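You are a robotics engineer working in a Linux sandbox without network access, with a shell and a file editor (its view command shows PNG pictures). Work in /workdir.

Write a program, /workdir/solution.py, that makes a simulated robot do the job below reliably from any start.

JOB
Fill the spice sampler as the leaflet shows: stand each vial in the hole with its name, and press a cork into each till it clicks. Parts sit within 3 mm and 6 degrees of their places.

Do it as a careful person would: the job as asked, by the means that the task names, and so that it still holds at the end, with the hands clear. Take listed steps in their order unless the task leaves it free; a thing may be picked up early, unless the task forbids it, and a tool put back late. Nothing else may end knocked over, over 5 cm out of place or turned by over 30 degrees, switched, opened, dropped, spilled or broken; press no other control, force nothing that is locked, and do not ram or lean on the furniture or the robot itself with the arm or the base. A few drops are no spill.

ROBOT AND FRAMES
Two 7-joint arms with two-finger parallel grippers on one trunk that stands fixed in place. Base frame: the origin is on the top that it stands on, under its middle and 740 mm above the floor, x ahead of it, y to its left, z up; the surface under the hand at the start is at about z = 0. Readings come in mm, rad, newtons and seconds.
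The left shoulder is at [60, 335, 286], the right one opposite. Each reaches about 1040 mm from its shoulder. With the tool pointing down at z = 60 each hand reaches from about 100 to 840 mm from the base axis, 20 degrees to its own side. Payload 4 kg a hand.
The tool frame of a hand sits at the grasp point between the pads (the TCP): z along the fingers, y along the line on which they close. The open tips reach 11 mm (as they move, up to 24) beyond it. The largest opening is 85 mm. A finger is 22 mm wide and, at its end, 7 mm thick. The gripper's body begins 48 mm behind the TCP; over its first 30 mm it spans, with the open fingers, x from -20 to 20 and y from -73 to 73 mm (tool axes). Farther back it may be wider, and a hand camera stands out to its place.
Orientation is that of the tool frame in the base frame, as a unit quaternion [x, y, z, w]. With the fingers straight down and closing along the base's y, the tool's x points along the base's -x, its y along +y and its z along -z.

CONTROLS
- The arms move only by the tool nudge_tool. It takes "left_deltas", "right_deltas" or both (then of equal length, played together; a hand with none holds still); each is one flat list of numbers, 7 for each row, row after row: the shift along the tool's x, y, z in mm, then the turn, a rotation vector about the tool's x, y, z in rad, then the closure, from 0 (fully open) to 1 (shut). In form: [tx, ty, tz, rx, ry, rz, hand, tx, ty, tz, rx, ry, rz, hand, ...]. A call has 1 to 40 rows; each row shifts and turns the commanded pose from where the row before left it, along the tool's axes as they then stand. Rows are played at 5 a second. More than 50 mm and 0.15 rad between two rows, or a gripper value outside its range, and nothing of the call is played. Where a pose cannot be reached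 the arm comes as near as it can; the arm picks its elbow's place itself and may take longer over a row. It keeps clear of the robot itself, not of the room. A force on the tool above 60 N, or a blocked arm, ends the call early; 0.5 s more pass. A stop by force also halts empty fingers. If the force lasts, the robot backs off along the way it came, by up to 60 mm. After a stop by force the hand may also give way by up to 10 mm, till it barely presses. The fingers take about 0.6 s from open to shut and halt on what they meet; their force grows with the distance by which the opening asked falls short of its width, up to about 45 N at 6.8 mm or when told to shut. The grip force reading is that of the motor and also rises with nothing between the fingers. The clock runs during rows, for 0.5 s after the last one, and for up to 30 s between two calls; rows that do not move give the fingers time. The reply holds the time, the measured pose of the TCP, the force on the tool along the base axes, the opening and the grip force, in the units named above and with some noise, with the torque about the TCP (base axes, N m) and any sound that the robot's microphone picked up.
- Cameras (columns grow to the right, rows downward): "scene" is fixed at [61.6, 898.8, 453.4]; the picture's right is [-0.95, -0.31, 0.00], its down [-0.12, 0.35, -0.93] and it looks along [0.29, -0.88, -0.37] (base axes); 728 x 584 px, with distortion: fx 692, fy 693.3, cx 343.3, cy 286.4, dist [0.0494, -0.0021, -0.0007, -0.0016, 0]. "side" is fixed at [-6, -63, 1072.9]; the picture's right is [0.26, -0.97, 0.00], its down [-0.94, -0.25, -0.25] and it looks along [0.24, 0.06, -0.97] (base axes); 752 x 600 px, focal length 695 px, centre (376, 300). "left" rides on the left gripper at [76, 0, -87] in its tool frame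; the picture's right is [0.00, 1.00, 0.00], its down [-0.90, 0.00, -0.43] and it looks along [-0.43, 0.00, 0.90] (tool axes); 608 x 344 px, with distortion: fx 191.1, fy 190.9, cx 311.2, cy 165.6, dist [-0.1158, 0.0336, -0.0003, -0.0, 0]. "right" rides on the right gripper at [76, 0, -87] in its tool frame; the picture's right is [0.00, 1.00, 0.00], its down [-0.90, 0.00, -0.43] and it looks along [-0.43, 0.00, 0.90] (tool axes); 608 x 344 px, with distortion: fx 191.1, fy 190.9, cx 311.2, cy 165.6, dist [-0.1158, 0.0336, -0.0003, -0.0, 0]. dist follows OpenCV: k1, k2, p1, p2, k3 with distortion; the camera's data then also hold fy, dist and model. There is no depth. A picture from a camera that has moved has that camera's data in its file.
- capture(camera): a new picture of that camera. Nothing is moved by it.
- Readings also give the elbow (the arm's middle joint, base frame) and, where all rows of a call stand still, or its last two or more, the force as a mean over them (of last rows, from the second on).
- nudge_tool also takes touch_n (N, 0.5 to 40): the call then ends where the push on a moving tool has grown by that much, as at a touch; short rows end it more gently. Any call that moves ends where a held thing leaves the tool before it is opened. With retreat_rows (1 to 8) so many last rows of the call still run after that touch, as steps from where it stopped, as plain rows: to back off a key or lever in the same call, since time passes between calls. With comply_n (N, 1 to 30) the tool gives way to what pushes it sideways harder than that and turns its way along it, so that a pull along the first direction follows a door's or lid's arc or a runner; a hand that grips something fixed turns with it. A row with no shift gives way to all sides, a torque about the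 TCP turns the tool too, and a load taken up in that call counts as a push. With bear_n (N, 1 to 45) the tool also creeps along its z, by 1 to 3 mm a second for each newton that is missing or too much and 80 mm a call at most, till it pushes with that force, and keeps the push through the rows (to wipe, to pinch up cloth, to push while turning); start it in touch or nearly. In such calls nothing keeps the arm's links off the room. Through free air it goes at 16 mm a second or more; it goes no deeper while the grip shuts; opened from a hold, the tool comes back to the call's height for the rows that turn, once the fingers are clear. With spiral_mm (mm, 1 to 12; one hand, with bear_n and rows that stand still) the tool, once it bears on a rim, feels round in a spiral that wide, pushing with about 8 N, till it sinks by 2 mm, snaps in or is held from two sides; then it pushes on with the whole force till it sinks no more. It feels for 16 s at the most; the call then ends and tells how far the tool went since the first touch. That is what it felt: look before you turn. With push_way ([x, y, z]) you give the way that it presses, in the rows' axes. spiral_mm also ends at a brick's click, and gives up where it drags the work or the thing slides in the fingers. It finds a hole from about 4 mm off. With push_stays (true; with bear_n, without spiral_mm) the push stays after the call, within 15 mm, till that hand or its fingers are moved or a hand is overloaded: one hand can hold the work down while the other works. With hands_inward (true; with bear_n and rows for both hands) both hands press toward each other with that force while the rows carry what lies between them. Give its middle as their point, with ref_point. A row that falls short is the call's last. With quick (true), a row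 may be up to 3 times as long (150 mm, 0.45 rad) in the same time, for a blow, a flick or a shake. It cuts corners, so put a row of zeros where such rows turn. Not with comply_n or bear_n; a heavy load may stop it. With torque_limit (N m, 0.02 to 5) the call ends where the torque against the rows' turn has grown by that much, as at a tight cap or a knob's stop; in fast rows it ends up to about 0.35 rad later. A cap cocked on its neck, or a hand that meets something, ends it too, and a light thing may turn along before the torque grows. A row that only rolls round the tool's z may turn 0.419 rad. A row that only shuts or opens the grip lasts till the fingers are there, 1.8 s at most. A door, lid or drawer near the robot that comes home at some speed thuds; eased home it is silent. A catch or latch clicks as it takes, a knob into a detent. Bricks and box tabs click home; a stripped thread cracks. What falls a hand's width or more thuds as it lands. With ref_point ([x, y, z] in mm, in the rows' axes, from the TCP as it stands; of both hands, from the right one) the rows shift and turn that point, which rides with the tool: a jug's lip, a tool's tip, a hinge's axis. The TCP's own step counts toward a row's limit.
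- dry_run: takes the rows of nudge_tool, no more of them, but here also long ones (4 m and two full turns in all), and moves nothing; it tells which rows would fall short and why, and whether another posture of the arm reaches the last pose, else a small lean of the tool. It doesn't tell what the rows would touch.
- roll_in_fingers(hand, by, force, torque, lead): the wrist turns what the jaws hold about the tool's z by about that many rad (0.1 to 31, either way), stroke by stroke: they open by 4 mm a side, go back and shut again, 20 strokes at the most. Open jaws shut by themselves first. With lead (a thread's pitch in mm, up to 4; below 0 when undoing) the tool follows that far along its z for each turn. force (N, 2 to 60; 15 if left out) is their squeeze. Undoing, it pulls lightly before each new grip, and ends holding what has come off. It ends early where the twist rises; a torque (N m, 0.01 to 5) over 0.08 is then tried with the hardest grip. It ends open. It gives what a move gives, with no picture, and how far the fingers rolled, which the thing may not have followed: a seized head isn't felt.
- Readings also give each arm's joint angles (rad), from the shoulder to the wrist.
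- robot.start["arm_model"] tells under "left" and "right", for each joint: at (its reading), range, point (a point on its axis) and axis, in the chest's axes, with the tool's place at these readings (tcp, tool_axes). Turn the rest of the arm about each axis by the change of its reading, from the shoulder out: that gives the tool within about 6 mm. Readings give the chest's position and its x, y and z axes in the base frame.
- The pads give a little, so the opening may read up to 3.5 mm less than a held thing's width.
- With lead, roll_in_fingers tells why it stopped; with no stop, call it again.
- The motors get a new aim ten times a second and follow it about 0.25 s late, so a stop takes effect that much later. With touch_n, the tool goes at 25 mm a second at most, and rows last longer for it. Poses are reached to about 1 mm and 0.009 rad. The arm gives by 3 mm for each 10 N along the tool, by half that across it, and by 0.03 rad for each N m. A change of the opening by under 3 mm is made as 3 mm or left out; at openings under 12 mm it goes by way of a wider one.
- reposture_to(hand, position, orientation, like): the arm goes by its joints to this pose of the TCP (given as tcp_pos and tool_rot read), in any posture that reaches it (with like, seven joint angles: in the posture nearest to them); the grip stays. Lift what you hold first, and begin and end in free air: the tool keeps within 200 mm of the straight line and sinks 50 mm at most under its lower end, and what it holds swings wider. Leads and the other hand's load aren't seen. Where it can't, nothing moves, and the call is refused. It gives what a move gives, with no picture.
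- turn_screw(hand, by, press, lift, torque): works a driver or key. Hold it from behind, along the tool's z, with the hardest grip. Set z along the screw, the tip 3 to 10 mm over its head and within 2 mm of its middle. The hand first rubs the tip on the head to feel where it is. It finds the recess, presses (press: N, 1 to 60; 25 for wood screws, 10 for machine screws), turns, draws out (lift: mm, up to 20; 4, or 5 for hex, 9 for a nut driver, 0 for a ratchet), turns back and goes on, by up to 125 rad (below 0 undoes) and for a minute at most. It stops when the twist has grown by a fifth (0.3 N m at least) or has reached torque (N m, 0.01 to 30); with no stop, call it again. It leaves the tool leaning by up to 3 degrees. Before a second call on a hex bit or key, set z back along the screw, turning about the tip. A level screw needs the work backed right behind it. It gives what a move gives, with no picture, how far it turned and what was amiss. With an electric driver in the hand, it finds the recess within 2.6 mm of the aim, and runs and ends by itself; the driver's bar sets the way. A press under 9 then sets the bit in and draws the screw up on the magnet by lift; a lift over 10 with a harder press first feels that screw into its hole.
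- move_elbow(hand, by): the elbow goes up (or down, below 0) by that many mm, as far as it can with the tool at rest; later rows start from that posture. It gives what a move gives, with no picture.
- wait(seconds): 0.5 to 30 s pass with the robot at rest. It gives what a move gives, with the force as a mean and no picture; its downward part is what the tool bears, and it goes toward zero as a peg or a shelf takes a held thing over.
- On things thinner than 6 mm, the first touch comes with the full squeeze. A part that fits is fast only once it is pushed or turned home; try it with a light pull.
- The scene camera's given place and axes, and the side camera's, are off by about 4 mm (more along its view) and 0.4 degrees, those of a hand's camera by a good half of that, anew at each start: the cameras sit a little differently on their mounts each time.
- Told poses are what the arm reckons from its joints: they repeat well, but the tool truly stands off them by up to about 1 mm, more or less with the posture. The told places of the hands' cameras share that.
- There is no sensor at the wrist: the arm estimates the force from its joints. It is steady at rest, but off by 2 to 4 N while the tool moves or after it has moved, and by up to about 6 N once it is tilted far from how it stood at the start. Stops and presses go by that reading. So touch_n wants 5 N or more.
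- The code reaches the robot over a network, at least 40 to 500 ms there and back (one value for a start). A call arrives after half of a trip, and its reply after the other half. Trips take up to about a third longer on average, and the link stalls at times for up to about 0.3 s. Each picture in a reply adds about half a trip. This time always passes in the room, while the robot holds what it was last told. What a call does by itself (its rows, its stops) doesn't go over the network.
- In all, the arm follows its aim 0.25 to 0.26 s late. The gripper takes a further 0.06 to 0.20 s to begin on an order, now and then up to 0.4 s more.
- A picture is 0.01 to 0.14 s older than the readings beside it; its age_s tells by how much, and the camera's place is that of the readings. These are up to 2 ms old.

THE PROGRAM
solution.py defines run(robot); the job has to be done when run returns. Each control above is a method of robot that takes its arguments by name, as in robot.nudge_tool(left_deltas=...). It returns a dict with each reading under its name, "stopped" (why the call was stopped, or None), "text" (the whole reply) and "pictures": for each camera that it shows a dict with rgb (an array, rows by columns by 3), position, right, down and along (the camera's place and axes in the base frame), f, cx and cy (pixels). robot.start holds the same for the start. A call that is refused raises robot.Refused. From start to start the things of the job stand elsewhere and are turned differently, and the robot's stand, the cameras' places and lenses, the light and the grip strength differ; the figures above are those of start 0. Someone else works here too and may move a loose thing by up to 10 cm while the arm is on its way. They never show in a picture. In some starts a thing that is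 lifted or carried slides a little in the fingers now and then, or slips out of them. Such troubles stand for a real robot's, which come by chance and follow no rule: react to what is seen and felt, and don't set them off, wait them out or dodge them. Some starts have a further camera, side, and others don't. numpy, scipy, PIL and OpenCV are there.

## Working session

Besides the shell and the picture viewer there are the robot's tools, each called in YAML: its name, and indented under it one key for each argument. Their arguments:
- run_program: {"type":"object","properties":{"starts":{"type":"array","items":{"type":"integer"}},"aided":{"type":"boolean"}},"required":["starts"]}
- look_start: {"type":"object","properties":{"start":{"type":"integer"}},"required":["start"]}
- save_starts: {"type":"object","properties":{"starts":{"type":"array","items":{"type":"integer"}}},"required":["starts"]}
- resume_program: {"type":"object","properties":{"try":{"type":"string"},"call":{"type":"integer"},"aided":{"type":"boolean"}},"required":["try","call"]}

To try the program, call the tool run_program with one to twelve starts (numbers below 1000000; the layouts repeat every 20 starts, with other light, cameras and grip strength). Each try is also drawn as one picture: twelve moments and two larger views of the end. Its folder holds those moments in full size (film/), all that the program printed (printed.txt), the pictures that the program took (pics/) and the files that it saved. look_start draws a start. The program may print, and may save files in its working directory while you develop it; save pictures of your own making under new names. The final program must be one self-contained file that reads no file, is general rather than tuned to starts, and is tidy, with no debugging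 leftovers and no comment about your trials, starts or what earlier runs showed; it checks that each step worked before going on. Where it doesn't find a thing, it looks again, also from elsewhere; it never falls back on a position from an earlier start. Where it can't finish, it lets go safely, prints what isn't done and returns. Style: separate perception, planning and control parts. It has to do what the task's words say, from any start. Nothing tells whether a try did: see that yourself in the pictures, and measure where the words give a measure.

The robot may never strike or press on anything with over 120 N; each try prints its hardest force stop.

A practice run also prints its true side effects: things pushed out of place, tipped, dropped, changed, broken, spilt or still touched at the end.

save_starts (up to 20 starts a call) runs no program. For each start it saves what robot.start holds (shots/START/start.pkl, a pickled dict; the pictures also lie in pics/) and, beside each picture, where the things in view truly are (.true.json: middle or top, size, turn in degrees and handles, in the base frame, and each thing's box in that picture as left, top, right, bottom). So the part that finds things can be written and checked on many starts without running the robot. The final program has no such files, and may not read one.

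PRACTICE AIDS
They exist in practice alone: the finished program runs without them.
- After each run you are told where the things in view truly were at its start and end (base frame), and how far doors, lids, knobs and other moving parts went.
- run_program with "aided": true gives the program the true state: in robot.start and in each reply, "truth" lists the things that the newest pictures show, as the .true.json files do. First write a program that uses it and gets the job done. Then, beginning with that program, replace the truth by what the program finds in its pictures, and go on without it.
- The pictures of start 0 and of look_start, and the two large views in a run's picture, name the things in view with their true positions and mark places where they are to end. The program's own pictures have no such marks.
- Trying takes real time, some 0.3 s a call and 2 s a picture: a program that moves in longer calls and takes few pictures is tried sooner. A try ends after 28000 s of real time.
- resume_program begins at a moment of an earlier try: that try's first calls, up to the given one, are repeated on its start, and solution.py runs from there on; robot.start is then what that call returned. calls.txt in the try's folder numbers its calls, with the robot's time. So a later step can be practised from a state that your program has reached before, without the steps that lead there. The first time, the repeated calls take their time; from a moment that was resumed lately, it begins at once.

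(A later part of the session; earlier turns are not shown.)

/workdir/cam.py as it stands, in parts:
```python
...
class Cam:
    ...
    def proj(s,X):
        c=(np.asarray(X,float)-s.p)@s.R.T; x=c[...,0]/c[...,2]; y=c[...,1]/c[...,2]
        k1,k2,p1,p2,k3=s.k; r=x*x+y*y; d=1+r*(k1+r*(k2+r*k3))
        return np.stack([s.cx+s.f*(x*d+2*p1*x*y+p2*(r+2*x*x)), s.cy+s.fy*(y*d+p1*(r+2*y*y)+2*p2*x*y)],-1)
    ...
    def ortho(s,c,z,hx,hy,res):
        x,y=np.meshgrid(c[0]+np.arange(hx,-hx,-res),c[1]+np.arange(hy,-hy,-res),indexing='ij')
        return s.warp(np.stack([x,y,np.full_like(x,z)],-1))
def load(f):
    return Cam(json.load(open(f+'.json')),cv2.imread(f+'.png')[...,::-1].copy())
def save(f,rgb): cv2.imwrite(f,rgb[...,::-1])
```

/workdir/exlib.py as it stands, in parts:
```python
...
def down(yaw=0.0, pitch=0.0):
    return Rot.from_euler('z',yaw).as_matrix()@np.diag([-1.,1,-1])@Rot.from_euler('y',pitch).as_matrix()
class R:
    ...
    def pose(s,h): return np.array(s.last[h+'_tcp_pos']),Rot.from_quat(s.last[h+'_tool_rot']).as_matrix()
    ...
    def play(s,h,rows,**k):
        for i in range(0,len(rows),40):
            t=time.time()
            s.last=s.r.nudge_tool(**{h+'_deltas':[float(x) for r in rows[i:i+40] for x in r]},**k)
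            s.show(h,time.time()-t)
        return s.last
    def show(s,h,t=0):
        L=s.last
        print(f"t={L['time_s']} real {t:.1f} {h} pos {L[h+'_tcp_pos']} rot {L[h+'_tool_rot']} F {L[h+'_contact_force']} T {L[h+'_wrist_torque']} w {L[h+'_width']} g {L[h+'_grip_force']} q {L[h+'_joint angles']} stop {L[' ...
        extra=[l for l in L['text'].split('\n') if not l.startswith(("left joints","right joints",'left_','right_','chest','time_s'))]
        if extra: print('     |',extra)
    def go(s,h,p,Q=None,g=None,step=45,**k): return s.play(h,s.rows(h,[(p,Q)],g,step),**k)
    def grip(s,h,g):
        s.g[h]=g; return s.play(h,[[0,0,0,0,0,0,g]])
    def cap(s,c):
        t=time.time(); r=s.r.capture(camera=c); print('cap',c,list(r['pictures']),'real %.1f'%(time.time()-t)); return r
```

View /workdir/runs/003_start0/film.png

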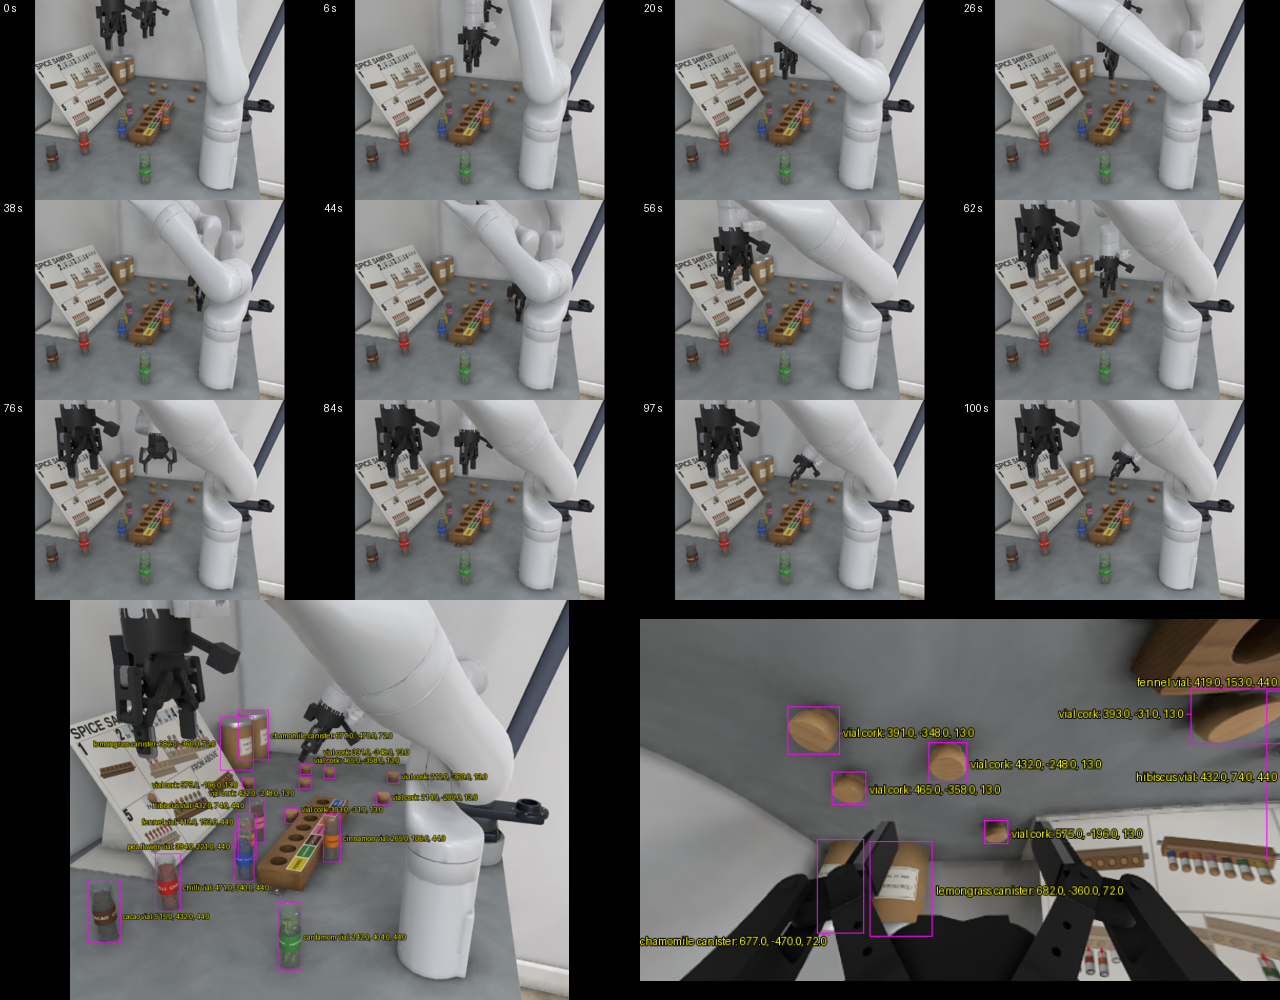

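```bash
cd /workdir; ls runs/003_start0/pics/*.png | xargs -n1 basename | tr '\n' ' '; python3 - <<'E'
from cam import *
import glob
fs=sorted(glob.glob('runs/003_start0/pics/*_left.png'))
cs=[load(f[:-4]) for f in fs]
o=[c.ortho((320,60),34,55.,190.,0.2) for c in (cs[1],cs[3])]
for im in o:
    for k in range(0,im.shape[1],50): im[:8 if k%250 else 20,k]=255
    for k in range(0,im.shape[0],50): im[k,:8 if k%250 else 20]=255
save('v/a.png',np.vstack(o))
E
```

```text
000_left.png 000_right.png 000_scene.png 000_side.png 003_left.png 006_left.png 008_left.png 011_left.png 013_left.png 015_left.png 018_left.png 020_left.png 039_left.png 041_left.png 048_right.png 051_right.png 055_right.png 058_right.png 062_right.png 065_right.png 069_right.png 073_right.png 077_right.png 
```

View /workdir/v/a.png

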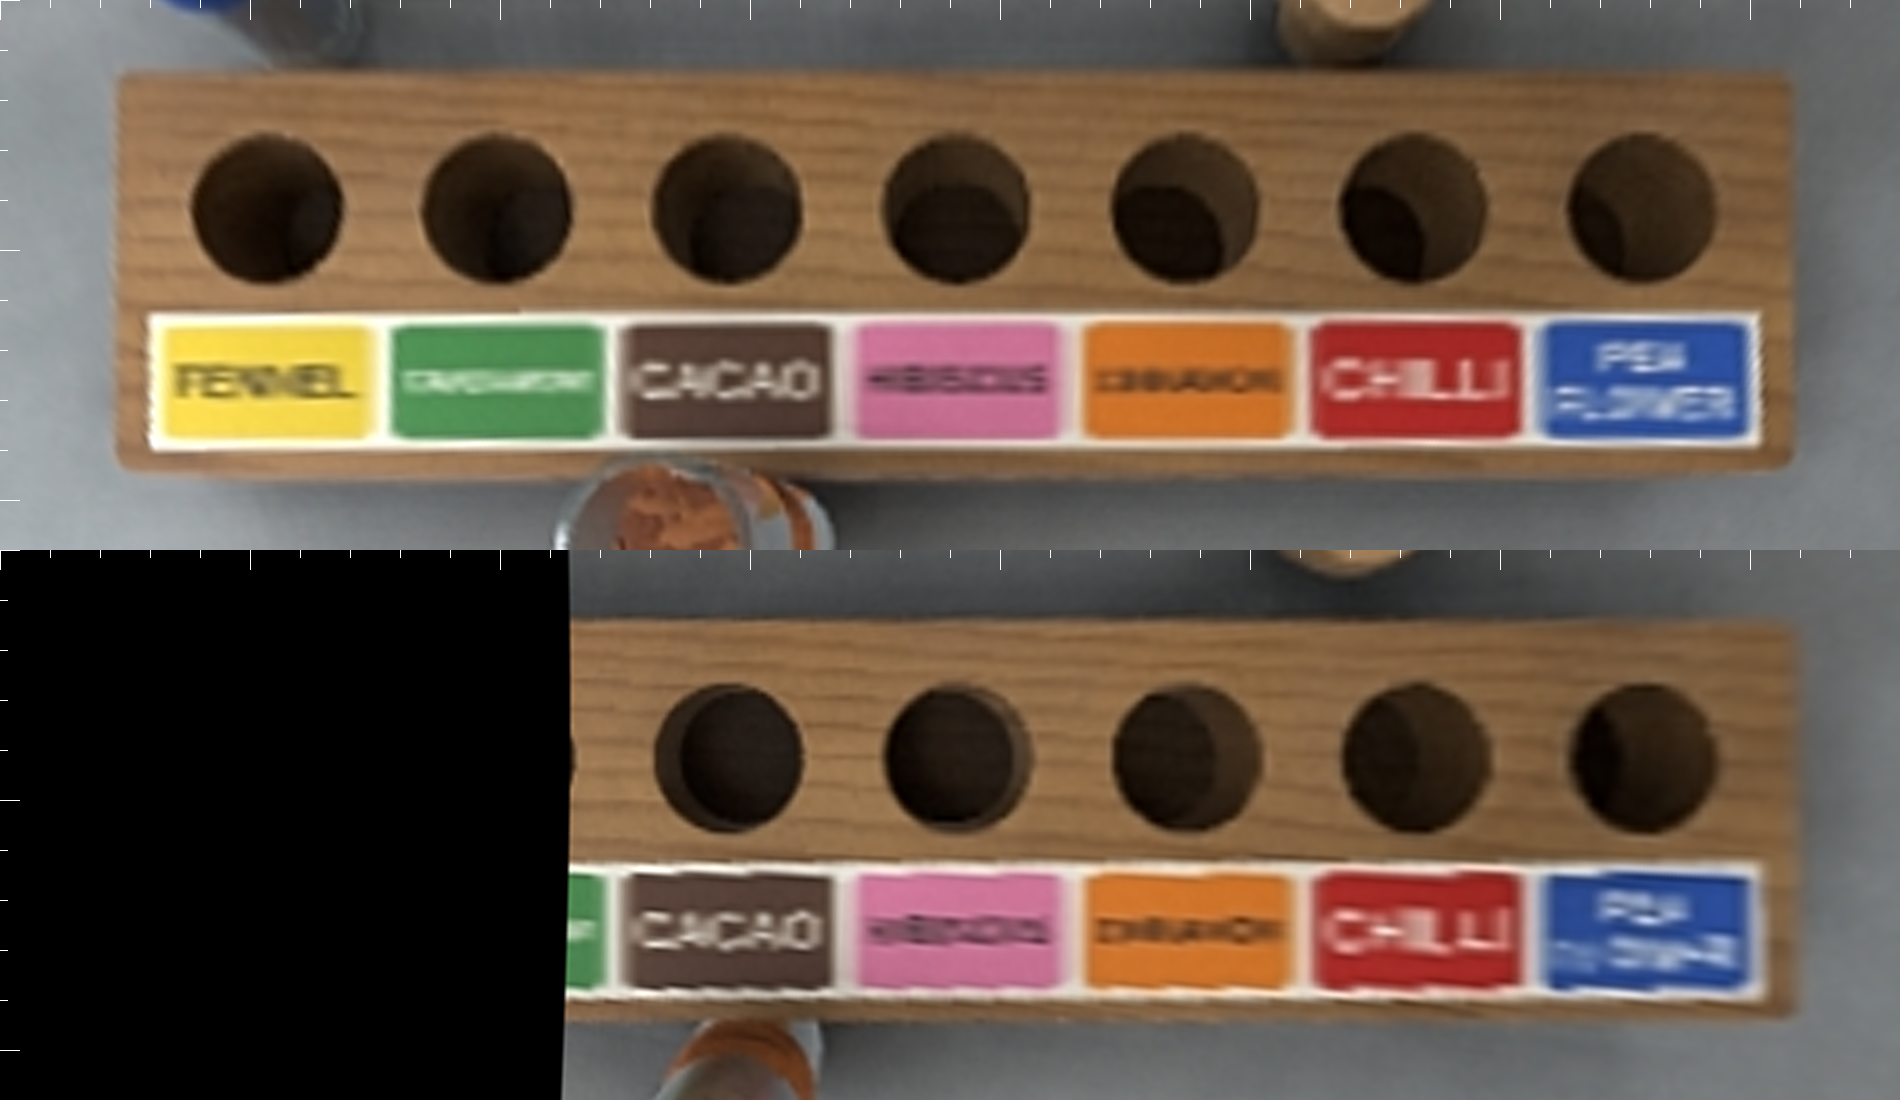

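```bash
cd /workdir; cat exlib.py > solution.py; cat >> solution.py <<'E'
def run(robot):
    r=R(robot)
    r.go('right',[400,-300,320],down(0))
    r.go('left',[419,153,220],down(1.57),g=0.35)
    r.go('left',[419,153,140],down(1.57)); r.cap('left')
    r.go('left',[419,153,85],down(1.57)); r.cap('left')
    r.grip('left',1); r.cap('left')
    r.go('left',[419,153,220],down(1.57)); r.cap('left')
    r.go('left',[330,0,220],down(1.57))
    # the other hand looks from the side
    r.last=robot.move_elbow(hand='left',by=200); r.show('left'); print(r.last['left_elbow'])
    r.go('left',[333.5,196.5,220],down(1.57))
    r.cap('scene')
    r.go('left',[333.5,196.5,126],down(1.57)); r.cap('left')
    r.go('left',[333.5,196.5,80],down(1.57),step=4,touch_n=6); r.cap('left')
    r.last=robot.wait(seconds=0.5); r.show('left')
    print([t for t in r.cap('left')['truth'] if 'fennel' in t['name']])
    if r.pose('left')[0][2]>105:
        r.play('left',[[0,0,0,0,0,0,1]]*2,bear_n=10,spiral_mm=4)
    print([t for t in r.cap('left')['truth'] if 'fennel' in t['name']])
    r.grip('left',0.4)
    print([t for t in r.cap('left')['truth'] if 'fennel' in t['name']])
    r.go('left',[333.5,196.5,160],down(1.57)); r.cap('left')
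    r.go('left',[333.5,196.5,250],down(1.57))
    r.go('left',[400,450,280],down(1.0))
    r.go('right',[432,-248,120],down(-1.57),g=0.35); r.cap('right')
    r.go('right',[432,-248,38],down(-1.57)); r.cap('right')
    r.grip('right',1); r.cap('right')
    r.go('right',[432,-248,220],down(-1.57))
    r.go('right',[333.5,196.5,220],down(-1.57)); r.cap('scene')
    r.go('right',[333.5,196.5,145],down(-1.57)); x=r.cap('right')
    c=[t['centre'] for t in x['truth'] if 'cork' in t['name'] and t['centre'][2]>60][0]
    v=[t['centre'] for t in x['truth'] if 'fennel' in t['name']][0]
    print(c,v)
    p=r.pose('right')[0]+np.array([v[0]-c[0],v[1]-c[1],0])
    r.go('right',[*p[:2],136],down(-1.57)); x=r.cap('right')
    r.go('right',[*p[:2],100],down(-1.57),step=3,touch_n=6)
    print([t for t in r.cap('right')['truth'] if t['centre'][1]>180 and t['centre'][1]<210])
    for f in (10,20,30,45):
        r.play('right',[[0,0,0,0,0,0,1]]*8,bear_n=f)
        print([t for t in r.cap('right')['truth'] if t['centre'][1]>180 and t['centre'][1]<210])
    print(r.last['text'])
    r.grip('right',0.4)
    r.go('right',[*p[:2],170],down(-1.57)); print([t for t in r.cap('right')['truth'] if t['centre'][1]>180 and t['centre'][1]<210])
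    r.cap('scene')
    t=r.last
    r.last=robot.reposture_to(hand='right',position=[400,-250,250],orientation=[0,1,0,0],like=[-0.2,0.3,0,1.8,0,1.1,2.9]); r.show('right')
    r.last=robot.reposture_to(hand='right',position=[300,0,250],orientation=[1,0,0,0],like=[0.9,0.3,0,1.8,0,1.1,-0.9]); r.show('right')
E
```

```text
(no output)
```

run_program:
  starts: [0]
  aided: true

```text
start 0: the program crashed; ended at 67 s after 39 calls; force stops 0; side effects: none; picture: runs/004_start0/film.png
truly, at the start (base frame, mm): fennel vial middle [419.0, 153.0, 44.0], turned -19.0 degrees; cardamom vial middle [242.0, 404.0, 44.0], turned 4.0 degrees; cacao vial middle [515.0, 432.0, 44.0], turned -49.0 degrees; hibiscus vial middle [432.0, 74.0, 44.0], turned 126.0 degrees; cinnamon vial middle [265.0, 106.0, 44.0], turned -144.0 degrees; chilli vial middle [471.0, 340.0, 44.0], turned 154.0 degrees; pea flower vial middle [394.0, 221.0, 44.0], turned -98.0 degrees; vial cork middle [432.0, -248.0, 13.0], turned -80.0 degrees; vial cork middle [575.0, -196.0, 13.0], turned -153.0 degrees; vial cork middle [214.0, -205.0, 13.0], turned 141.0 degrees; vial cork middle [465.0, -358.0, 13.0], turned -173.0 degrees; vial cork middle [393.0, -31.0, 13.0], turned 167.0 degrees; vial cork middle [391.0, -348.0, 13.0], turned 58.0 degrees; vial cork middle [212.0, -369.0, 13.0], turned 49.0 degrees; leaflet middle [635.0, 75.0, 133.0], turned -86.0 degrees; lemongrass canister middle [682.0, -360.0, 72.0], turned -95.0 degrees
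truly, at the end (base frame, mm): fennel vial middle [364.0, 324.0, 15.0], turned -2.0 degrees; cardamom vial middle [242.0, 404.0, 44.0], turned 4.0 degrees; cacao vial middle [515.0, 432.0, 44.0], turned -49.0 degrees; hibiscus vial middle [432.0, 74.0, 44.0], turned 126.0 degrees; cinnamon vial middle [265.0, 106.0, 44.0], turned -144.0 degrees; chilli vial middle [471.0, 340.0, 44.0], turned 154.0 degrees; pea flower vial middle [394.0, 221.0, 44.0], turned -98.0 degrees; vial cork middle [470.0, -202.0, 13.0], turned -92.0 degrees; vial cork middle [575.0, -196.0, 13.0], turned -153.0 degrees; vial cork middle [214.0, -205.0, 13.0], turned 141.0 degrees; vial cork middle [465.0, -358.0, 13.0], turned -173.0 degrees; vial cork middle [393.0, -31.0, 13.0], turned 167.0 degrees; vial cork middle [391.0, -348.0, 13.0], turned 58.0 degrees; vial cork middle [212.0, -369.0, 13.0], turned 49.0 degrees; leaflet middle [635.0, 75.0, 133.0], turned -86.0 degrees
 196.1, 157.0] rot [-0.706, 0.708, 0.001, 0.003] F [0.0, 1.5, -0.2] T [-0.16, -0.07, -0.11] w 50.8 g 0.0 q [0.229, 0.229, -0.272, 2.173, 0.098, 0.75, 1.009] stop None pics []
cap left ['left'] real 0.8
t=48.1 real 1.1 left pos [334.1, 197.2, 250.2] rot [-0.706, 0.708, 0.0, 0.0] F [-0.5, 1.1, 0.5] T [-0.07, -0.08, -0.11] w 50.8 g 0.0 q [0.183, 0.073, -0.281, 1.983, 0.023, 1.089, 1.098] stop None pics []
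t=51.0 real 2.2 left pos [399.5, 448.9, 280.0] rot [-0.483, 0.875, 0.0, -0.001] F [-0.1, 0.0, 0.4] T [0.12, -0.12, 0.0] w 50.8 g 0.1 q [-0.812, 0.199, -0.565, 1.761, 0.112, 1.215, 2.349] stop None pics []
t=54.9 real 2.5 right pos [432.2, -248.8, 121.1] rot [0.705, 0.709, 0.0, 0.0] F [-0.7, -0.4, 0.0] T [0.03, -0.37, -0.03] w 55.1 g 0.1 q [-0.035, 0.457, -0.332, 1.99, 0.218, 0.728, 1.147] stop None pics []
cap right ['right'] real 1.1
t=56.7 real 1.1 right pos [431.4, -247.6, 37.1] rot [0.708, 0.706, -0.001, -0.001] F [-0.1, 0.8, -0.4] T [-0.13, -0.23, -0.06] w 55.1 g 0.1 q [0.042, 0.635, -0.241, 2.065, 0.314, 0.476, 1.051] stop None pics []
cap right ['right'] real 0.7
t=58.8 real 1.2 right pos [431.6, -247.8, 37.4] rot [0.708, 0.706, 0.0, 0.0] F [-0.2, 0.8, -0.4] T [-0.12, -0.24, -0.06] w 0.0 g 35.5 q [0.042, 0.634, -0.241, 2.066, 0.314, 0.475, 1.051] stop None pics []
cap right ['right'] real 0.8
t=61.2 real 1.5 right pos [432.0, -248.0, 220.4] rot [0.708, 0.706, 0.0, 0.001] F [-0.2, 0.3, -0.2] T [0.02, -0.01, -0.08] w 0.0 g 35.6 q [-0.099, 0.297, -0.4, 1.834, 0.133, 1.035, 1.216] stop None pics []
t=64.2 real 2.8 right pos [333.0, 196.8, 220.1] rot [0.706, 0.708, -0.002, -0.001] F [-0.3, 0.5, -0.3] T [0.12, -0.33, -0.2] w 0.0 g 36.2 q [0.906, 0.789, -0.422, 1.016, 0.297, 1.393, 0.307] stop None pics []
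cap scene ['scene'] real 1.1
t=66.0 real 1.3 right pos [332.9, 196.5, 145.7] rot [0.705, 0.709, 0.002, 0.0] F [0.2, -0.4, -0.1] T [0.08, -0.14, -0.07] w 0.0 g 36.1 q [0.901, 0.843, -0.403, 1.161, 0.323, 1.194, 0.278] stop None pics []
cap right ['right'] real 0.9
Traceback (most recent call last):
  File "solution.py", line 69, in run
    c=[t['centre'] for t in x['truth'] if 'cork' in t['name'] and t['centre'][2]>60][0]
      ~~~~~~~~~~~~~~~~~~~~~~~~~~~~~~~~~~~~~~~~~~~~~~~~~~~~~~~~~~~~~~~~~~~~~~~~~~~~~~^^^
IndexError: list index out of range
```

```bash
cd /workdir; cat > pr.sh <<'E'
grep -v '^cap' $1/printed.txt | sed -E 's/real [0-9.]+ //; s/ T \[[^]]*\]//; s/ pics \[\]//; s/ stop None//; s/ rot \[[^]]*\]//; s/ stop stopped.*//' | cut -c1-${2:-260}
E
sh pr.sh runs/004_start0 | head -28; P=runs/004_start0/pics; python3 - <<'E'
import glob,cv2,numpy as np
fs=sorted(glob.glob('runs/004_start0/pics/0*_left.png'))[1:]+sorted(glob.glob('runs/004_start0/pics/0*_right.png'))[1:3]
ims=[]
for f in fs:
    i=cv2.resize(cv2.imread(f)[40:260,200:420],None,fx=2,fy=2,interpolation=cv2.INTER_CUBIC); cv2.putText(i,f[-13:],(3,14),0,0.5,(0,255,255),1); ims.append(i)
while len(ims)%4: ims.append(ims[0]*0)
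cv2.imwrite('v/a.png',np.vstack([np.hstack(ims[k:k+4]) for k in range(0,len(ims),4)]))
E
```

```text
t=2.1 right pos [400.4, -299.1, 320.7] F [-0.4, 0.9, -1.2] w 85.1 g 0.0 q [-0.541, 0.136, -0.714, 1.705, 0.089, 1.335, 2.955]
t=5.3 left pos [419.7, 152.7, 220.0] F [-1.0, 1.6, 1.8] w 55.1 g 0.0 q [0.237, 0.33, -0.286, 1.773, 0.105, 1.056, 1.005]
t=6.5 left pos [418.1, 152.9, 139.9] F [-0.6, 0.7, 0.4] w 55.1 g 0.1 q [0.26, 0.449, -0.267, 1.906, 0.157, 0.812, 0.96]
t=8.2 left pos [419.6, 153.3, 84.9] F [1.5, 1.4, 0.7] w 55.1 g 0.1 q [0.284, 0.55, -0.236, 1.974, 0.209, 0.634, 0.925]
t=10.5 left pos [419.6, 153.4, 85.4] F [1.3, 1.4, 0.1] w 30.0 g 44.5 q [0.284, 0.548, -0.236, 1.974, 0.209, 0.634, 0.925]
t=12.4 left pos [419.6, 152.3, 220.8] F [-0.2, 0.7, 1.7] w 30.0 g 44.5 q [0.225, 0.332, -0.305, 1.772, 0.115, 1.058, 0.995]
t=14.5 left pos [330.1, 0.4, 219.5] F [0.2, 1.5, -0.8] w 30.0 g 44.9 q [0.606, 0.396, -0.38, 1.691, 0.157, 1.086, 0.543]
t=15.6 left pos [330.0, 0.4, 219.4] F [0.0, 1.5, 0.3] w 30.0 g 44.9 q [0.604, 0.394, -0.38, 1.693, 0.155, 1.084, 0.545]
     | ['left hand out of reach, approached as far as the arm can: row 1']
[195.0, 244.0, 675.0]
t=17.5 left pos [333.3, 196.8, 220.5] F [0.3, 1.5, 0.7] w 30.0 g 44.4 q [0.18, 0.113, -0.302, 2.051, 0.047, 0.981, 1.061]
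t=20.2 left pos [334.5, 195.9, 126.4] F [1.4, 1.7, 2.0] w 30.0 g 44.2 q [0.25, 0.3, -0.241, 2.217, 0.115, 0.634, 1.002]
t=22.2 left pos [333.8, 195.8, 119.4] F [-0.4, -0.4, 1.2] w 30.0 g 44.5 q [0.255, 0.318, -0.237, 2.227, 0.124, 0.607, 0.993]
     | ["stopped in row 4 (left hand): the force on the tool changed by as much as was asked; the commanded pose now lies on the row's line, as far along as the tool got"]
t=24.0 left pos [334.0, 195.8, 119.4] F [-0.1, -0.4, 0.7] w 30.0 g 44.7 q [0.255, 0.318, -0.237, 2.227, 0.124, 0.607, 0.993]
[{'name': 'fennel vial', 'centre': [334.0, 195.0, 78.0], 'size': [30.0, 30.0, 88.0], 'yaw': -19.0, 'tilt': 1, 'foot_top_z': [34.0, 123.0]}]
t=41.9 left pos [330.7, 198.2, 119.2] F [-1.8, 2.7, 8.8] w 30.0 g 44.3 q [0.244, 0.309, -0.251, 2.243, 0.134, 0.595, 0.993]
     | ['the left tool went since the first touch: [-3.5, 2.4, -0.3]']
[{'name': 'fennel vial', 'centre': [331.0, 198.0, 78.0], 'size': [30.0, 30.0, 88.0], 'yaw': -20.0, 'tilt': 0, 'foot_top_z': [34.0, 122.0]}]
t=44.7 left pos [329.6, 197.6, 118.8] F [-0.6, 1.3, -0.5] w 50.8 g 0.1 q [0.241, 0.312, -0.251, 2.238, 0.124, 0.604, 0.99]
[{'name': 'fennel vial', 'centre': [364.0, 324.0, 15.0], 'size': [30.0, 30.0, 88.0], 'yaw': -2.0, 'tilt': 90, 'foot_top_z': [-5.0, 36.0]}]
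t=46.2 left pos [331.8, 196.1, 157.0] F [0.0, 1.5, -0.2] w 50.8 g 0.0 q [0.229, 0.229, -0.272, 2.173, 0.098, 0.75, 1.009]
t=48.1 left pos [334.1, 197.2, 250.2] F [-0.5, 1.1, 0.5] w 50.8 g 0.0 q [0.183, 0.073, -0.281, 1.983, 0.023, 1.089, 1.098]
t=51.0 left pos [399.5, 448.9, 280.0] F [-0.1, 0.0, 0.4] w 50.8 g 0.1 q [-0.812, 0.199, -0.565, 1.761, 0.112, 1.215, 2.349]
t=54.9 right pos [432.2, -248.8, 121.1] F [-0.7, -0.4, 0.0] w 55.1 g 0.1 q [-0.035, 0.457, -0.332, 1.99, 0.218, 0.728, 1.147]
t=56.7 right pos [431.4, -247.6, 37.1] F [-0.1, 0.8, -0.4] w 55.1 g 0.1 q [0.042, 0.635, -0.241, 2.065, 0.314, 0.476, 1.051]
t=58.8 right pos [431.6, -247.8, 37.4] F [-0.2, 0.8, -0.4] w 0.0 g 35.5 q [0.042, 0.634, -0.241, 2.066, 0.314, 0.475, 1.051]
t=61.2 right pos [432.0, -248.0, 220.4] F [-0.2, 0.3, -0.2] w 0.0 g 35.6 q [-0.099, 0.297, -0.4, 1.834, 0.133, 1.035, 1.216]
```

View /workdir/v/a.png

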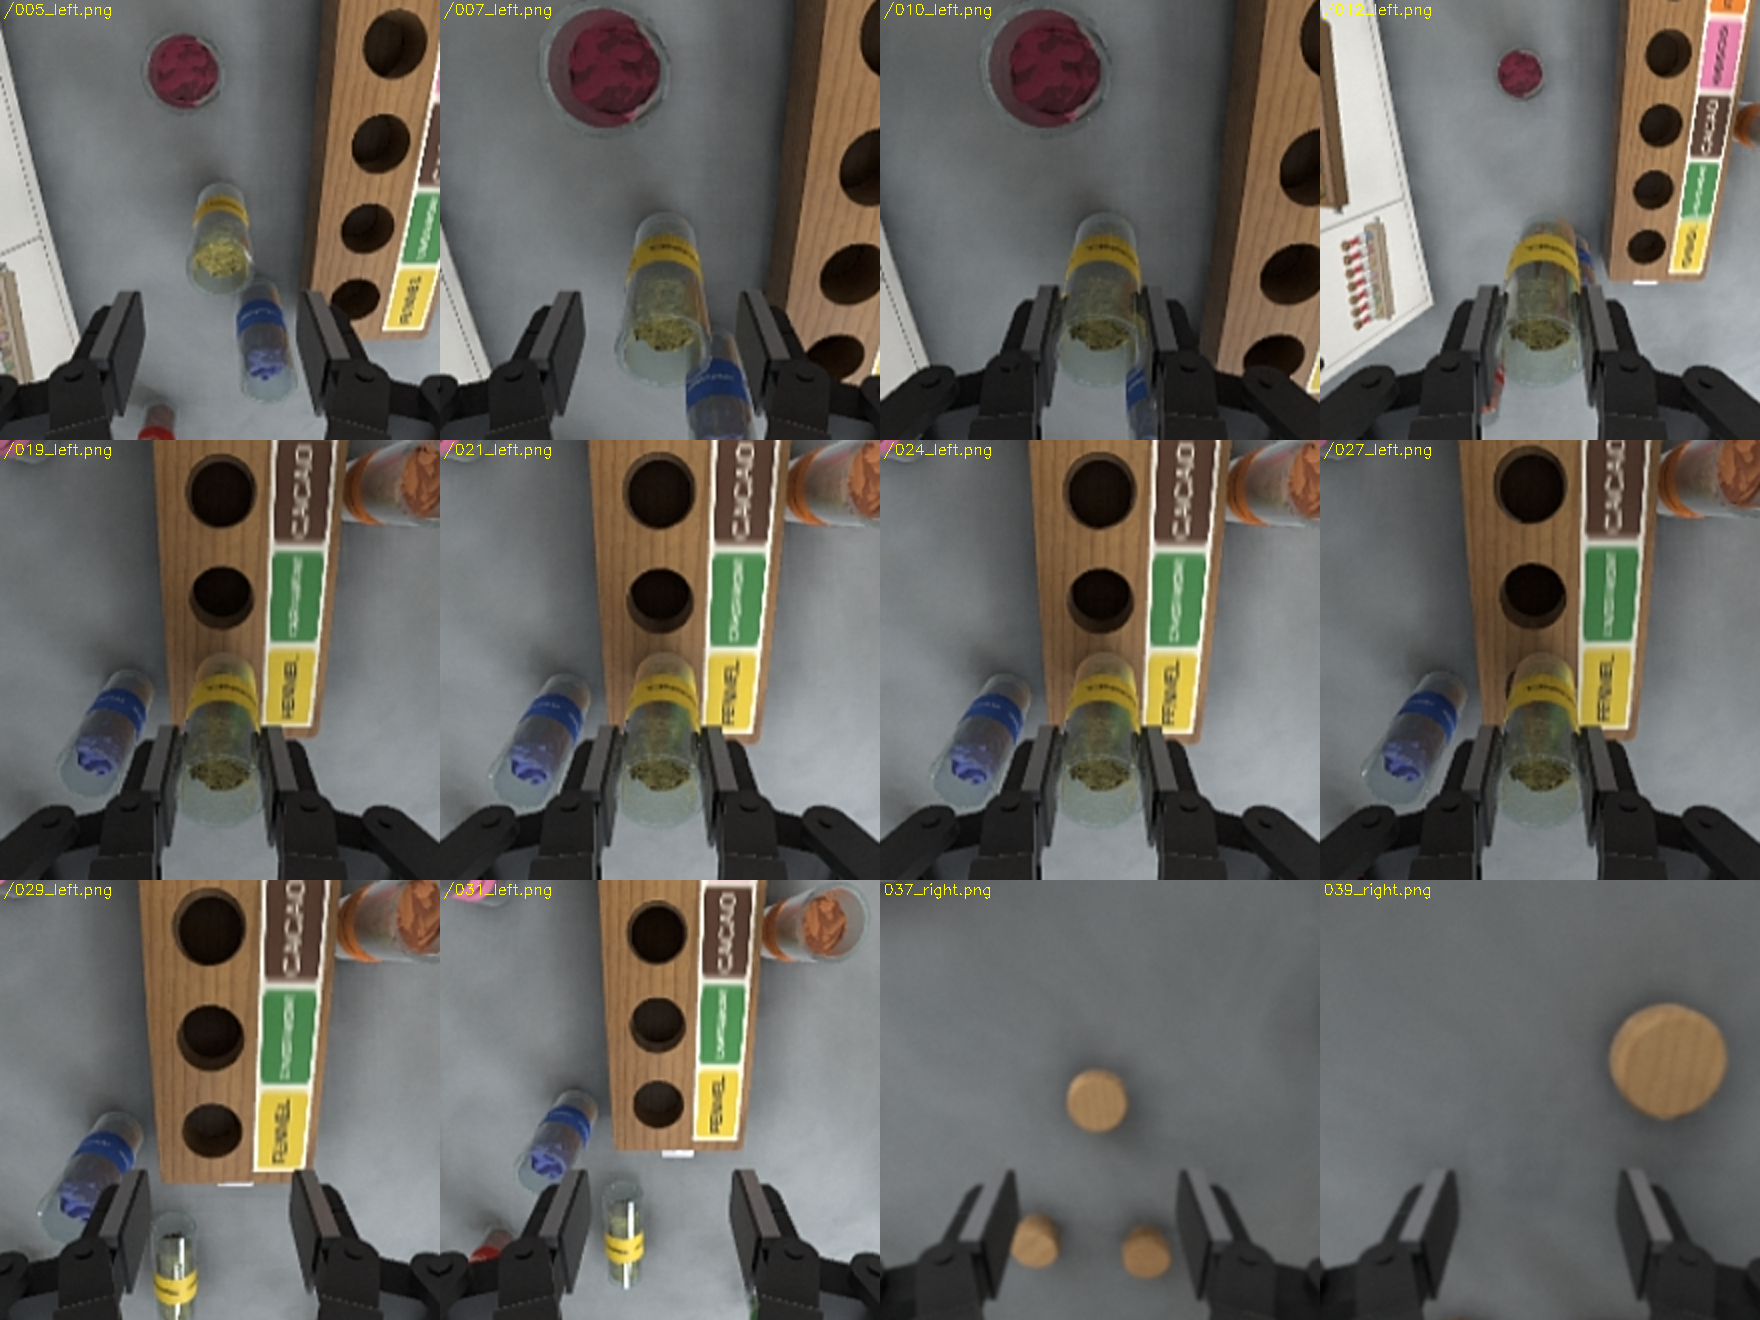

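```bash
cd /workdir; cat > ba.py <<'E'
from cam import *
import glob,copy
from scipy.optimize import least_squares
from scipy.spatial.transform import Rotation as Rot
np.set_printoptions(precision=3,suppress=True,linewidth=160)
def model(pitch=46,r=15.,l0=23.,l1=46.,lw=21.):
    P=[];N=[];K=[]
    a=np.arange(24)*np.pi/12
    for i in range(7):
        c=(3-i)*pitch
        for t in a: P.append([r*np.cos(t),c+r*np.sin(t)]);N.append([np.cos(t),np.sin(t)]);K.append(0)
        for t in np.linspace(-15,15,6):
            P+= [[-l0,c+t],[-l1,c+t]];N+=[[1,0],[-1,0]];K+=[1,1]
        for t in np.linspace(-41,-28,4):
            P+= [[t,c+lw],[t,c-lw]];N+=[[0,1],[0,-1]];K+=[1,1]
    return np.array(P),np.array(N,float),np.array(K)
def world(P,x,z=34):
    c,s=np.cos(x[2]),np.sin(x[2]); return np.c_[x[0]+c*P[:,0]-s*P[:,1],x[1]+s*P[:,0]+c*P[:,1],np.full(len(P),z)]
def corr(c,e):
    d=copy.copy(c); d.p=c.p+e[:3]@c.R; d.R=Rot.from_rotvec(e[3:]/1000).as_matrix().T@c.R; return d
def meas(c,x,reach):
    P,N,K=model(); u=c.proj(world(P,x)); 
    T=np.c_[-N[:,1],N[:,0]]; t=c.proj(world(P+T*.1,x))-u; t/=np.linalg.norm(t,axis=1)[:,None]
    n=np.c_[-t[:,1],t[:,0]]; n*=np.sign(((c.proj(world(P+N*.1,x))-u)*n).sum(1))[:,None]
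    s=np.arange(-reach-1,reach+1.01,.5)
    q=(u[:,None]+s[None,:,None]*n[:,None]).astype(np.float32)
    pr=cv2.remap(c.rgb.astype(np.float32),q[...,0],q[...,1],cv2.INTER_CUBIC)
    f=np.where(K[:,None]==0,pr[...,0],pr.min(-1))
    g=f[:,2:]-f[:,:-2]; i=g[:,1:-1].argmax(1)+1; k=np.arange(len(u))
    a,b,d=g[k,i-1],g[k,i],g[k,i+1]; off=s[1:-1][i]+.5*.5*(a-d)/np.minimum(a-2*b+d,-1e-6)
    ok=(b>10)&(b>=a)&(b>=d)&(u[:,0]>8)&(u[:,0]<600)&(u[:,1]>8)&(u[:,1]<336)&(((world(P,x)-c.p)@c.R[2])>20)
    return u+off[:,None]*n,n,ok
def solve(cs,x,free_dim=False):
    v=np.r_[x,np.zeros(6),46,15,23,46,21,34]
    for reach in (6,4,2,1.5):
        M=[meas(corr(c,v[3:9]),v[:3],reach) for c in cs]
        def res(w,split=False):
            P=model(*w[9:14])[0]; W=world(P,w[:3],w[14])
            r=[(((corr(c,w[3:9]).proj(W)-m)*n).sum(1))[ok] for c,(m,n,ok) in zip(cs,M)]
            if split: return r
            return np.r_[np.concatenate(r),(w[9:]-[46,15,23,46,21,34])*np.array([0.01 if free_dim else 100,.01,.01,.01,.01,0.01 if free_dim else 100])]
        v=least_squares(res,v,loss='soft_l1',f_scale=.3).x
    print(v,[round(float(np.median(abs(r))),2) for r in res(v,True)])
    return v
if __name__=='__main__':
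  for h,k in (('left',slice(0,9)),('right',slice(1,9))):
    cs=[load(f[:-4]) for f in sorted(glob.glob(f'runs/003_start0/pics/*_{h}.png'))[k]]
    solve(cs,[333.4,59,0],True); v=solve(cs,[333.4,59,0])
    if h=='left': cs+=[load(f'runs/004_start0/pics/{n:03d}_left') for n in (5,7,12,19,21,27,29,31)]
    for c in cs:
        d=corr(c,v[3:9]); x=np.r_[v[:3],34]
        for reach in (3,1.5):
            m,n,ok=meas(d,x,reach); P=model(*v[9:14])[0]
            x=least_squares(lambda w:((d.proj(world(P,w,w[3]))-m)*n).sum(1)[ok],x,loss='soft_l1',f_scale=.3).x
        print('  ',c.p.round(0),x, world(np.array([[0,138.]]),x)[0,:2])
E
python3 ba.py
```

```text
[ 332.263   60.665    0.002   -2.126 -178.651  374.979   11.243   12.128    3.776   46.      15.      23.      46.      21.      34.   ] [nan, nan, nan, nan, nan, nan, nan, nan, nan]
[334.365  59.679   0.      1.282   1.174  -6.429  -2.053  -0.696   0.051  47.031  15.216  23.967  47.405  20.929  34.   ] [0.22, 0.3, 0.45, 0.35, 0.24, 0.17, 0.25, 0.17, 0.22]
   [353. 165. 407.] [334.728  60.444   0.001  35.853] [334.604 198.443]
   [269.  59. 215.] [334.028  59.852   0.001  34.857] [333.904 197.852]
   [253.  60. 315.] [333.206  59.789   0.     35.962] [333.141 197.789]
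   [335.  74. 225.] [334.573  59.117  -0.001  34.591] [334.697 197.117]
   [336. 175. 284.] [334.202  60.584  -0.     34.784] [334.25  198.584]
   [358. 152. 264.] [334.602  60.349  -0.     34.806] [334.637 198.349]
   [335. 134. 286.] [334.511  60.33   -0.001  35.586] [334.632 198.33 ]
   [270.  59. 285.] [334.269  59.916   0.     34.912] [334.243 197.916]
   [308. -12. 225.] [334.445  59.406  -0.001  34.602] [334.517 197.406]
   [418.  76. 225.] [335.352  60.338   0.002  34.989] [335.074 198.338]
   [418.  77. 170.] [335.762  60.663   0.004  34.802] [335.258 198.662]
   [420.  75. 305.] [335.211  60.559   0.002  35.809] [334.995 198.559]
   [334. 119. 212.] [334.161  60.961   0.002  34.222] [333.918 198.961]
   [334. 120. 205.] [334.186  61.196   0.003  33.973] [333.829 199.195]
   [329. 122. 204.] [334.206  60.883   0.004  33.137] [333.642 198.881]
   [330. 121. 204.] [334.179  61.192   0.002  33.858] [333.907 199.192]
   [332. 119. 242.] [334.132  61.112   0.001  34.648] [334.006 199.112]
[334.07   60.342  -0.003   2.118   0.904   1.474  -2.851   2.237   3.163  46.601  14.525  23.561  45.327  21.162  41.638] [0.63, 0.38, 0.31, 0.31, 0.27, 0.37, 0.46, 0.24]
[334.405  60.096  -0.003   1.597  -0.093   2.338  -6.007   3.33    3.151  47.018  14.818  24.355  46.667  20.909  34.   ] [0.22, 0.18, 0.32, 0.29, 0.27, 0.24, 0.2, 0.18]
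   [269.  59. 219.] [334.155  60.038  -0.002  34.178] [334.463 198.038]
   [255.  59. 319.] [334.176  60.154  -0.002  35.1  ] [334.511 198.154]
   [335.  25. 228.] [334.555  60.537  -0.003  34.425] [335.024 198.537]
   [335. -76. 289.] [334.693  59.173  -0.004  34.67 ] [335.178 197.172]
   [355. -53. 293.] [334.346  59.097  -0.004  34.326] [334.884 197.096]
   [335. -16. 288.] [334.377  59.783  -0.003  35.012] [334.762 197.783]
   [269.  59. 289.] [334.389  59.987  -0.002  35.162] [334.694 197.987]
   [309. 131. 228.] [334.491  60.287  -0.003  34.365] [334.919 198.286]
numpy/_core/fromnumeric.py:3860: RuntimeWarning: Mean of empty slice.
  return _methods._mean(a, axis=axis, dtype=dtype,
numpy/_core/_methods.py:144: RuntimeWarning: invalid value encountered in scalar divide
  ret = ret.dtype.type(ret / rcount)
```

```bash
cd /workdir; python3 - <<'E'
import re
s=open('ba.py').read()
s=s[:s.index("def meas")]+s[s.index("def meas"):s.index("def solve")].replace("def meas(c,x,reach):\n    P,N,K=model();","def meas(c,x,reach,dim):\n    P,N,K=model(*dim);")+'''
def solve(cs,x,pitch=None,freef=False):
    v=np.r_[x,np.zeros(6),pitch or 47,15.3,24,47,21.3,1]
    def cc(c,w):
        d=corr(c,w[3:9])
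        if freef: d.f*=w[14]; d.fy*=w[14]
        return d
    for reach in (6,4,2,1.5,1.5):
        M=[meas(cc(c,v),v[:3],reach,v[9:14]) for c in cs]
        def res(w,split=False):
            P=model(pitch or w[9],*w[10:14])[0]; W=world(P,w[:3],34)
            r=[(((cc(c,w).proj(W)-m)*n).sum(1))[ok] for c,(m,n,ok) in zip(cs,M)]
            if split: return r
            return np.concatenate(r)
        s=least_squares(res,v,loss='cauchy',f_scale=.3,x_scale='jac'); v=s.x
    print(v,round(s.cost,1),[round(float(np.median(abs(r))),2) for r in res(v,True)])
    return v
if __name__=='__main__':
  for h,k in (('left',slice(0,9)),('right',slice(1,9))):
    cs=[load(f[:-4]) for f in sorted(glob.glob(f'runs/003_start0/pics/*_{h}.png'))[k]]
    if h=='left': cs+=[load(f'runs/004_start0/pics/{n:03d}_left') for n in (5,7,12,19,31)]
    solve(cs,[333.4,59,0]);solve(cs,[333.4,59,0],None,True);solve(cs,[333.4,59,0],47); v=solve(cs,[333.4,59,0],48)
'''
open('ba.py','w').write(s)
E
python3 ba.py
```

```text
[334.342  59.804   0.002   1.2     1.088  -7.988  -3.531  -0.431  -1.303  47.818  15.551  24.11   47.889  21.818   1.   ] 90.8 [0.23, 0.2, 0.24, 0.2, 0.17, 0.18, 0.18, 0.15, 0.19, 0.2, 0.31, 0.16, 0.27, 0.18]
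[334.341  59.802   0.002   1.201   1.075  -7.917  -3.586  -0.441  -1.286  47.82   15.551  24.108  47.891  21.82    1.   ] 90.9 [0.23, 0.19, 0.24, 0.2, 0.17, 0.18, 0.18, 0.15, 0.2, 0.21, 0.31, 0.15, 0.27, 0.18]
[     334.33        59.683        0.006        1.226        0.816       -8.424       -4.855       -0.762       -1.027 57323443.534       15.646       24.158
       47.979       21.068        1.   ] 11.8 [0.19, 0.23, 0.2, 0.13, 0.17, 0.12, 0.18, 0.16, 0.17, 0.22, 0.16, 0.15, 0.15, 0.14]
[     334.335       59.689        0.006        1.225        0.817       -8.408       -4.841       -0.723       -1.072 -4273378.243       15.649       24.159
       47.985       21.058        1.   ] 11.8 [0.19, 0.25, 0.22, 0.13, 0.18, 0.12, 0.18, 0.16, 0.17, 0.23, 0.16, 0.13, 0.14, 0.13]
[334.388  60.106  -0.001   1.7     0.336  -0.95   -6.104   3.279   1.771  47.972  15.112  24.699  47.343  21.524   1.   ] 57.2 [0.21, 0.15, 0.23, 0.24, 0.22, 0.21, 0.14, 0.2]
[334.389  60.103  -0.001   1.687   0.318  -0.58   -6.194   3.339   1.757  47.988  15.123  24.714  47.354  21.523   0.998] 57.3 [0.2, 0.15, 0.22, 0.25, 0.23, 0.21, 0.13, 0.19]
[   334.375     60.173      0.005      1.666      0.227     -0.87      -6.515      3.761      0.261 -55232.951     15.128     24.59      47.358     21.008
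      1.   ] 6.7 [0.21, 0.15, 0.18, 0.21, 0.25, 0.14, 0.14, 0.17]
[    334.381      60.173       0.006       1.726       0.197      -0.835      -6.628       3.514       0.353 1219394.079      15.132      24.589      47.361
      21.008       1.   ] 6.7 [0.21, 0.17, 0.19, 0.15, 0.25, 0.12, 0.13, 0.18]
```

```bash
cd /workdir; cat exlib.py > solution.py; cat >> solution.py <<'E'
def tr(r,h,f):
    x=r.cap(h); o=[(t['name'],t['centre'],t['tilt']) for t in x['truth'] if f(t)]; print('   truth',o); return o
def run(robot):
    r=R(robot); H=np.array([334.3,204.0])
    near=lambda t:abs(t['centre'][0]-H[0])<20 and abs(t['centre'][1]-H[1])<20
    r.go('right',[400,-300,320],down(0))
    r.go('left',[419,153,220],down(1.57),g=0.35)
    r.go('left',[419,153,100],down(1.57)); r.go('left',[419,153,85],down(1.57),step=8); r.cap('left')
    r.grip('left',1); r.cap('left')
    r.go('left',[419,153,220],down(1.57))
    r.go('left',[*H,220],down(1.57))
    r.go('left',[*H,135],down(1.57))
    for d in [(4,0),(2.5,0),(1.5,0),(0,2.5),(0,1.5),(-2.5,0),(0,-2.5),(0,0)]:
        print('offset',d)
        r.go('left',[*(H+d),125],down(1.57),step=8)
        r.go('left',[*(H+d),85],down(1.57),step=3,touch_n=6); tr(r,'left',near)
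    r.last=robot.wait(seconds=0.5); r.show('left')
    r.grip('left',0.4); tr(r,'left',near)
    r.go('left',[*H,160],down(1.57)); r.cap('left')
    r.go('left',[*H,250],down(1.57))
    r.go('left',[400,450,280],down(1.0))
    C=np.array([465,-358.])
    for k in range(2):
        r.go('right',[*C,120],down(-1.57),g=0.35)
        r.go('right',[*C,38],down(-1.57)); o=tr(r,'right',lambda t:'cork' in t['name'])
        c=min((np.array(t[1][:2]) for t in o),key=lambda c:np.linalg.norm(c-C))
        if np.linalg.norm(c-C)<2: break
        r.go('right',[*C,120],down(-1.57)); C=c
    r.grip('right',1); r.cap('right')
    r.go('right',[*C,220],down(-1.57))
    r.go('right',[*H,220],down(-1.57)); r.cap('scene')
    r.go('right',[*H,150],down(-1.57)); tr(r,'right',near)
    for d in [(5,0),(3,0),(0,3),(0,0)]:
        print('offset',d)
        r.go('right',[*(H+d),137],down(-1.57),step=8); tr(r,'right',near)
        r.go('right',[*(H+d),100],down(-1.57),step=3,touch_n=6); tr(r,'right',near)
    for f in (10,20,30,45):
        r.play('right',[[0,0,0,0,0,0,1]]*8,bear_n=f); tr(r,'right',near)
    r.grip('right',0.4)
    r.go('right',[*H,170],down(-1.57)); tr(r,'right',near)
    r.cap('scene')
    r.go('right',[*H,250],down(-1.57))
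    r.last=robot.reposture_to(hand='right',position=[400,-250,250],orientation=[0,1,0,0],like=[-0.2,0.3,0,1.8,0,1.1,2.9]); r.show('right')
    r.last=robot.reposture_to(hand='right',position=[300,0,250],orientation=[1,0,0,0],like=[0.9,0.3,0,1.8,0,1.1,-0.9]); r.show('right')
E
```

```text
(no output)
```

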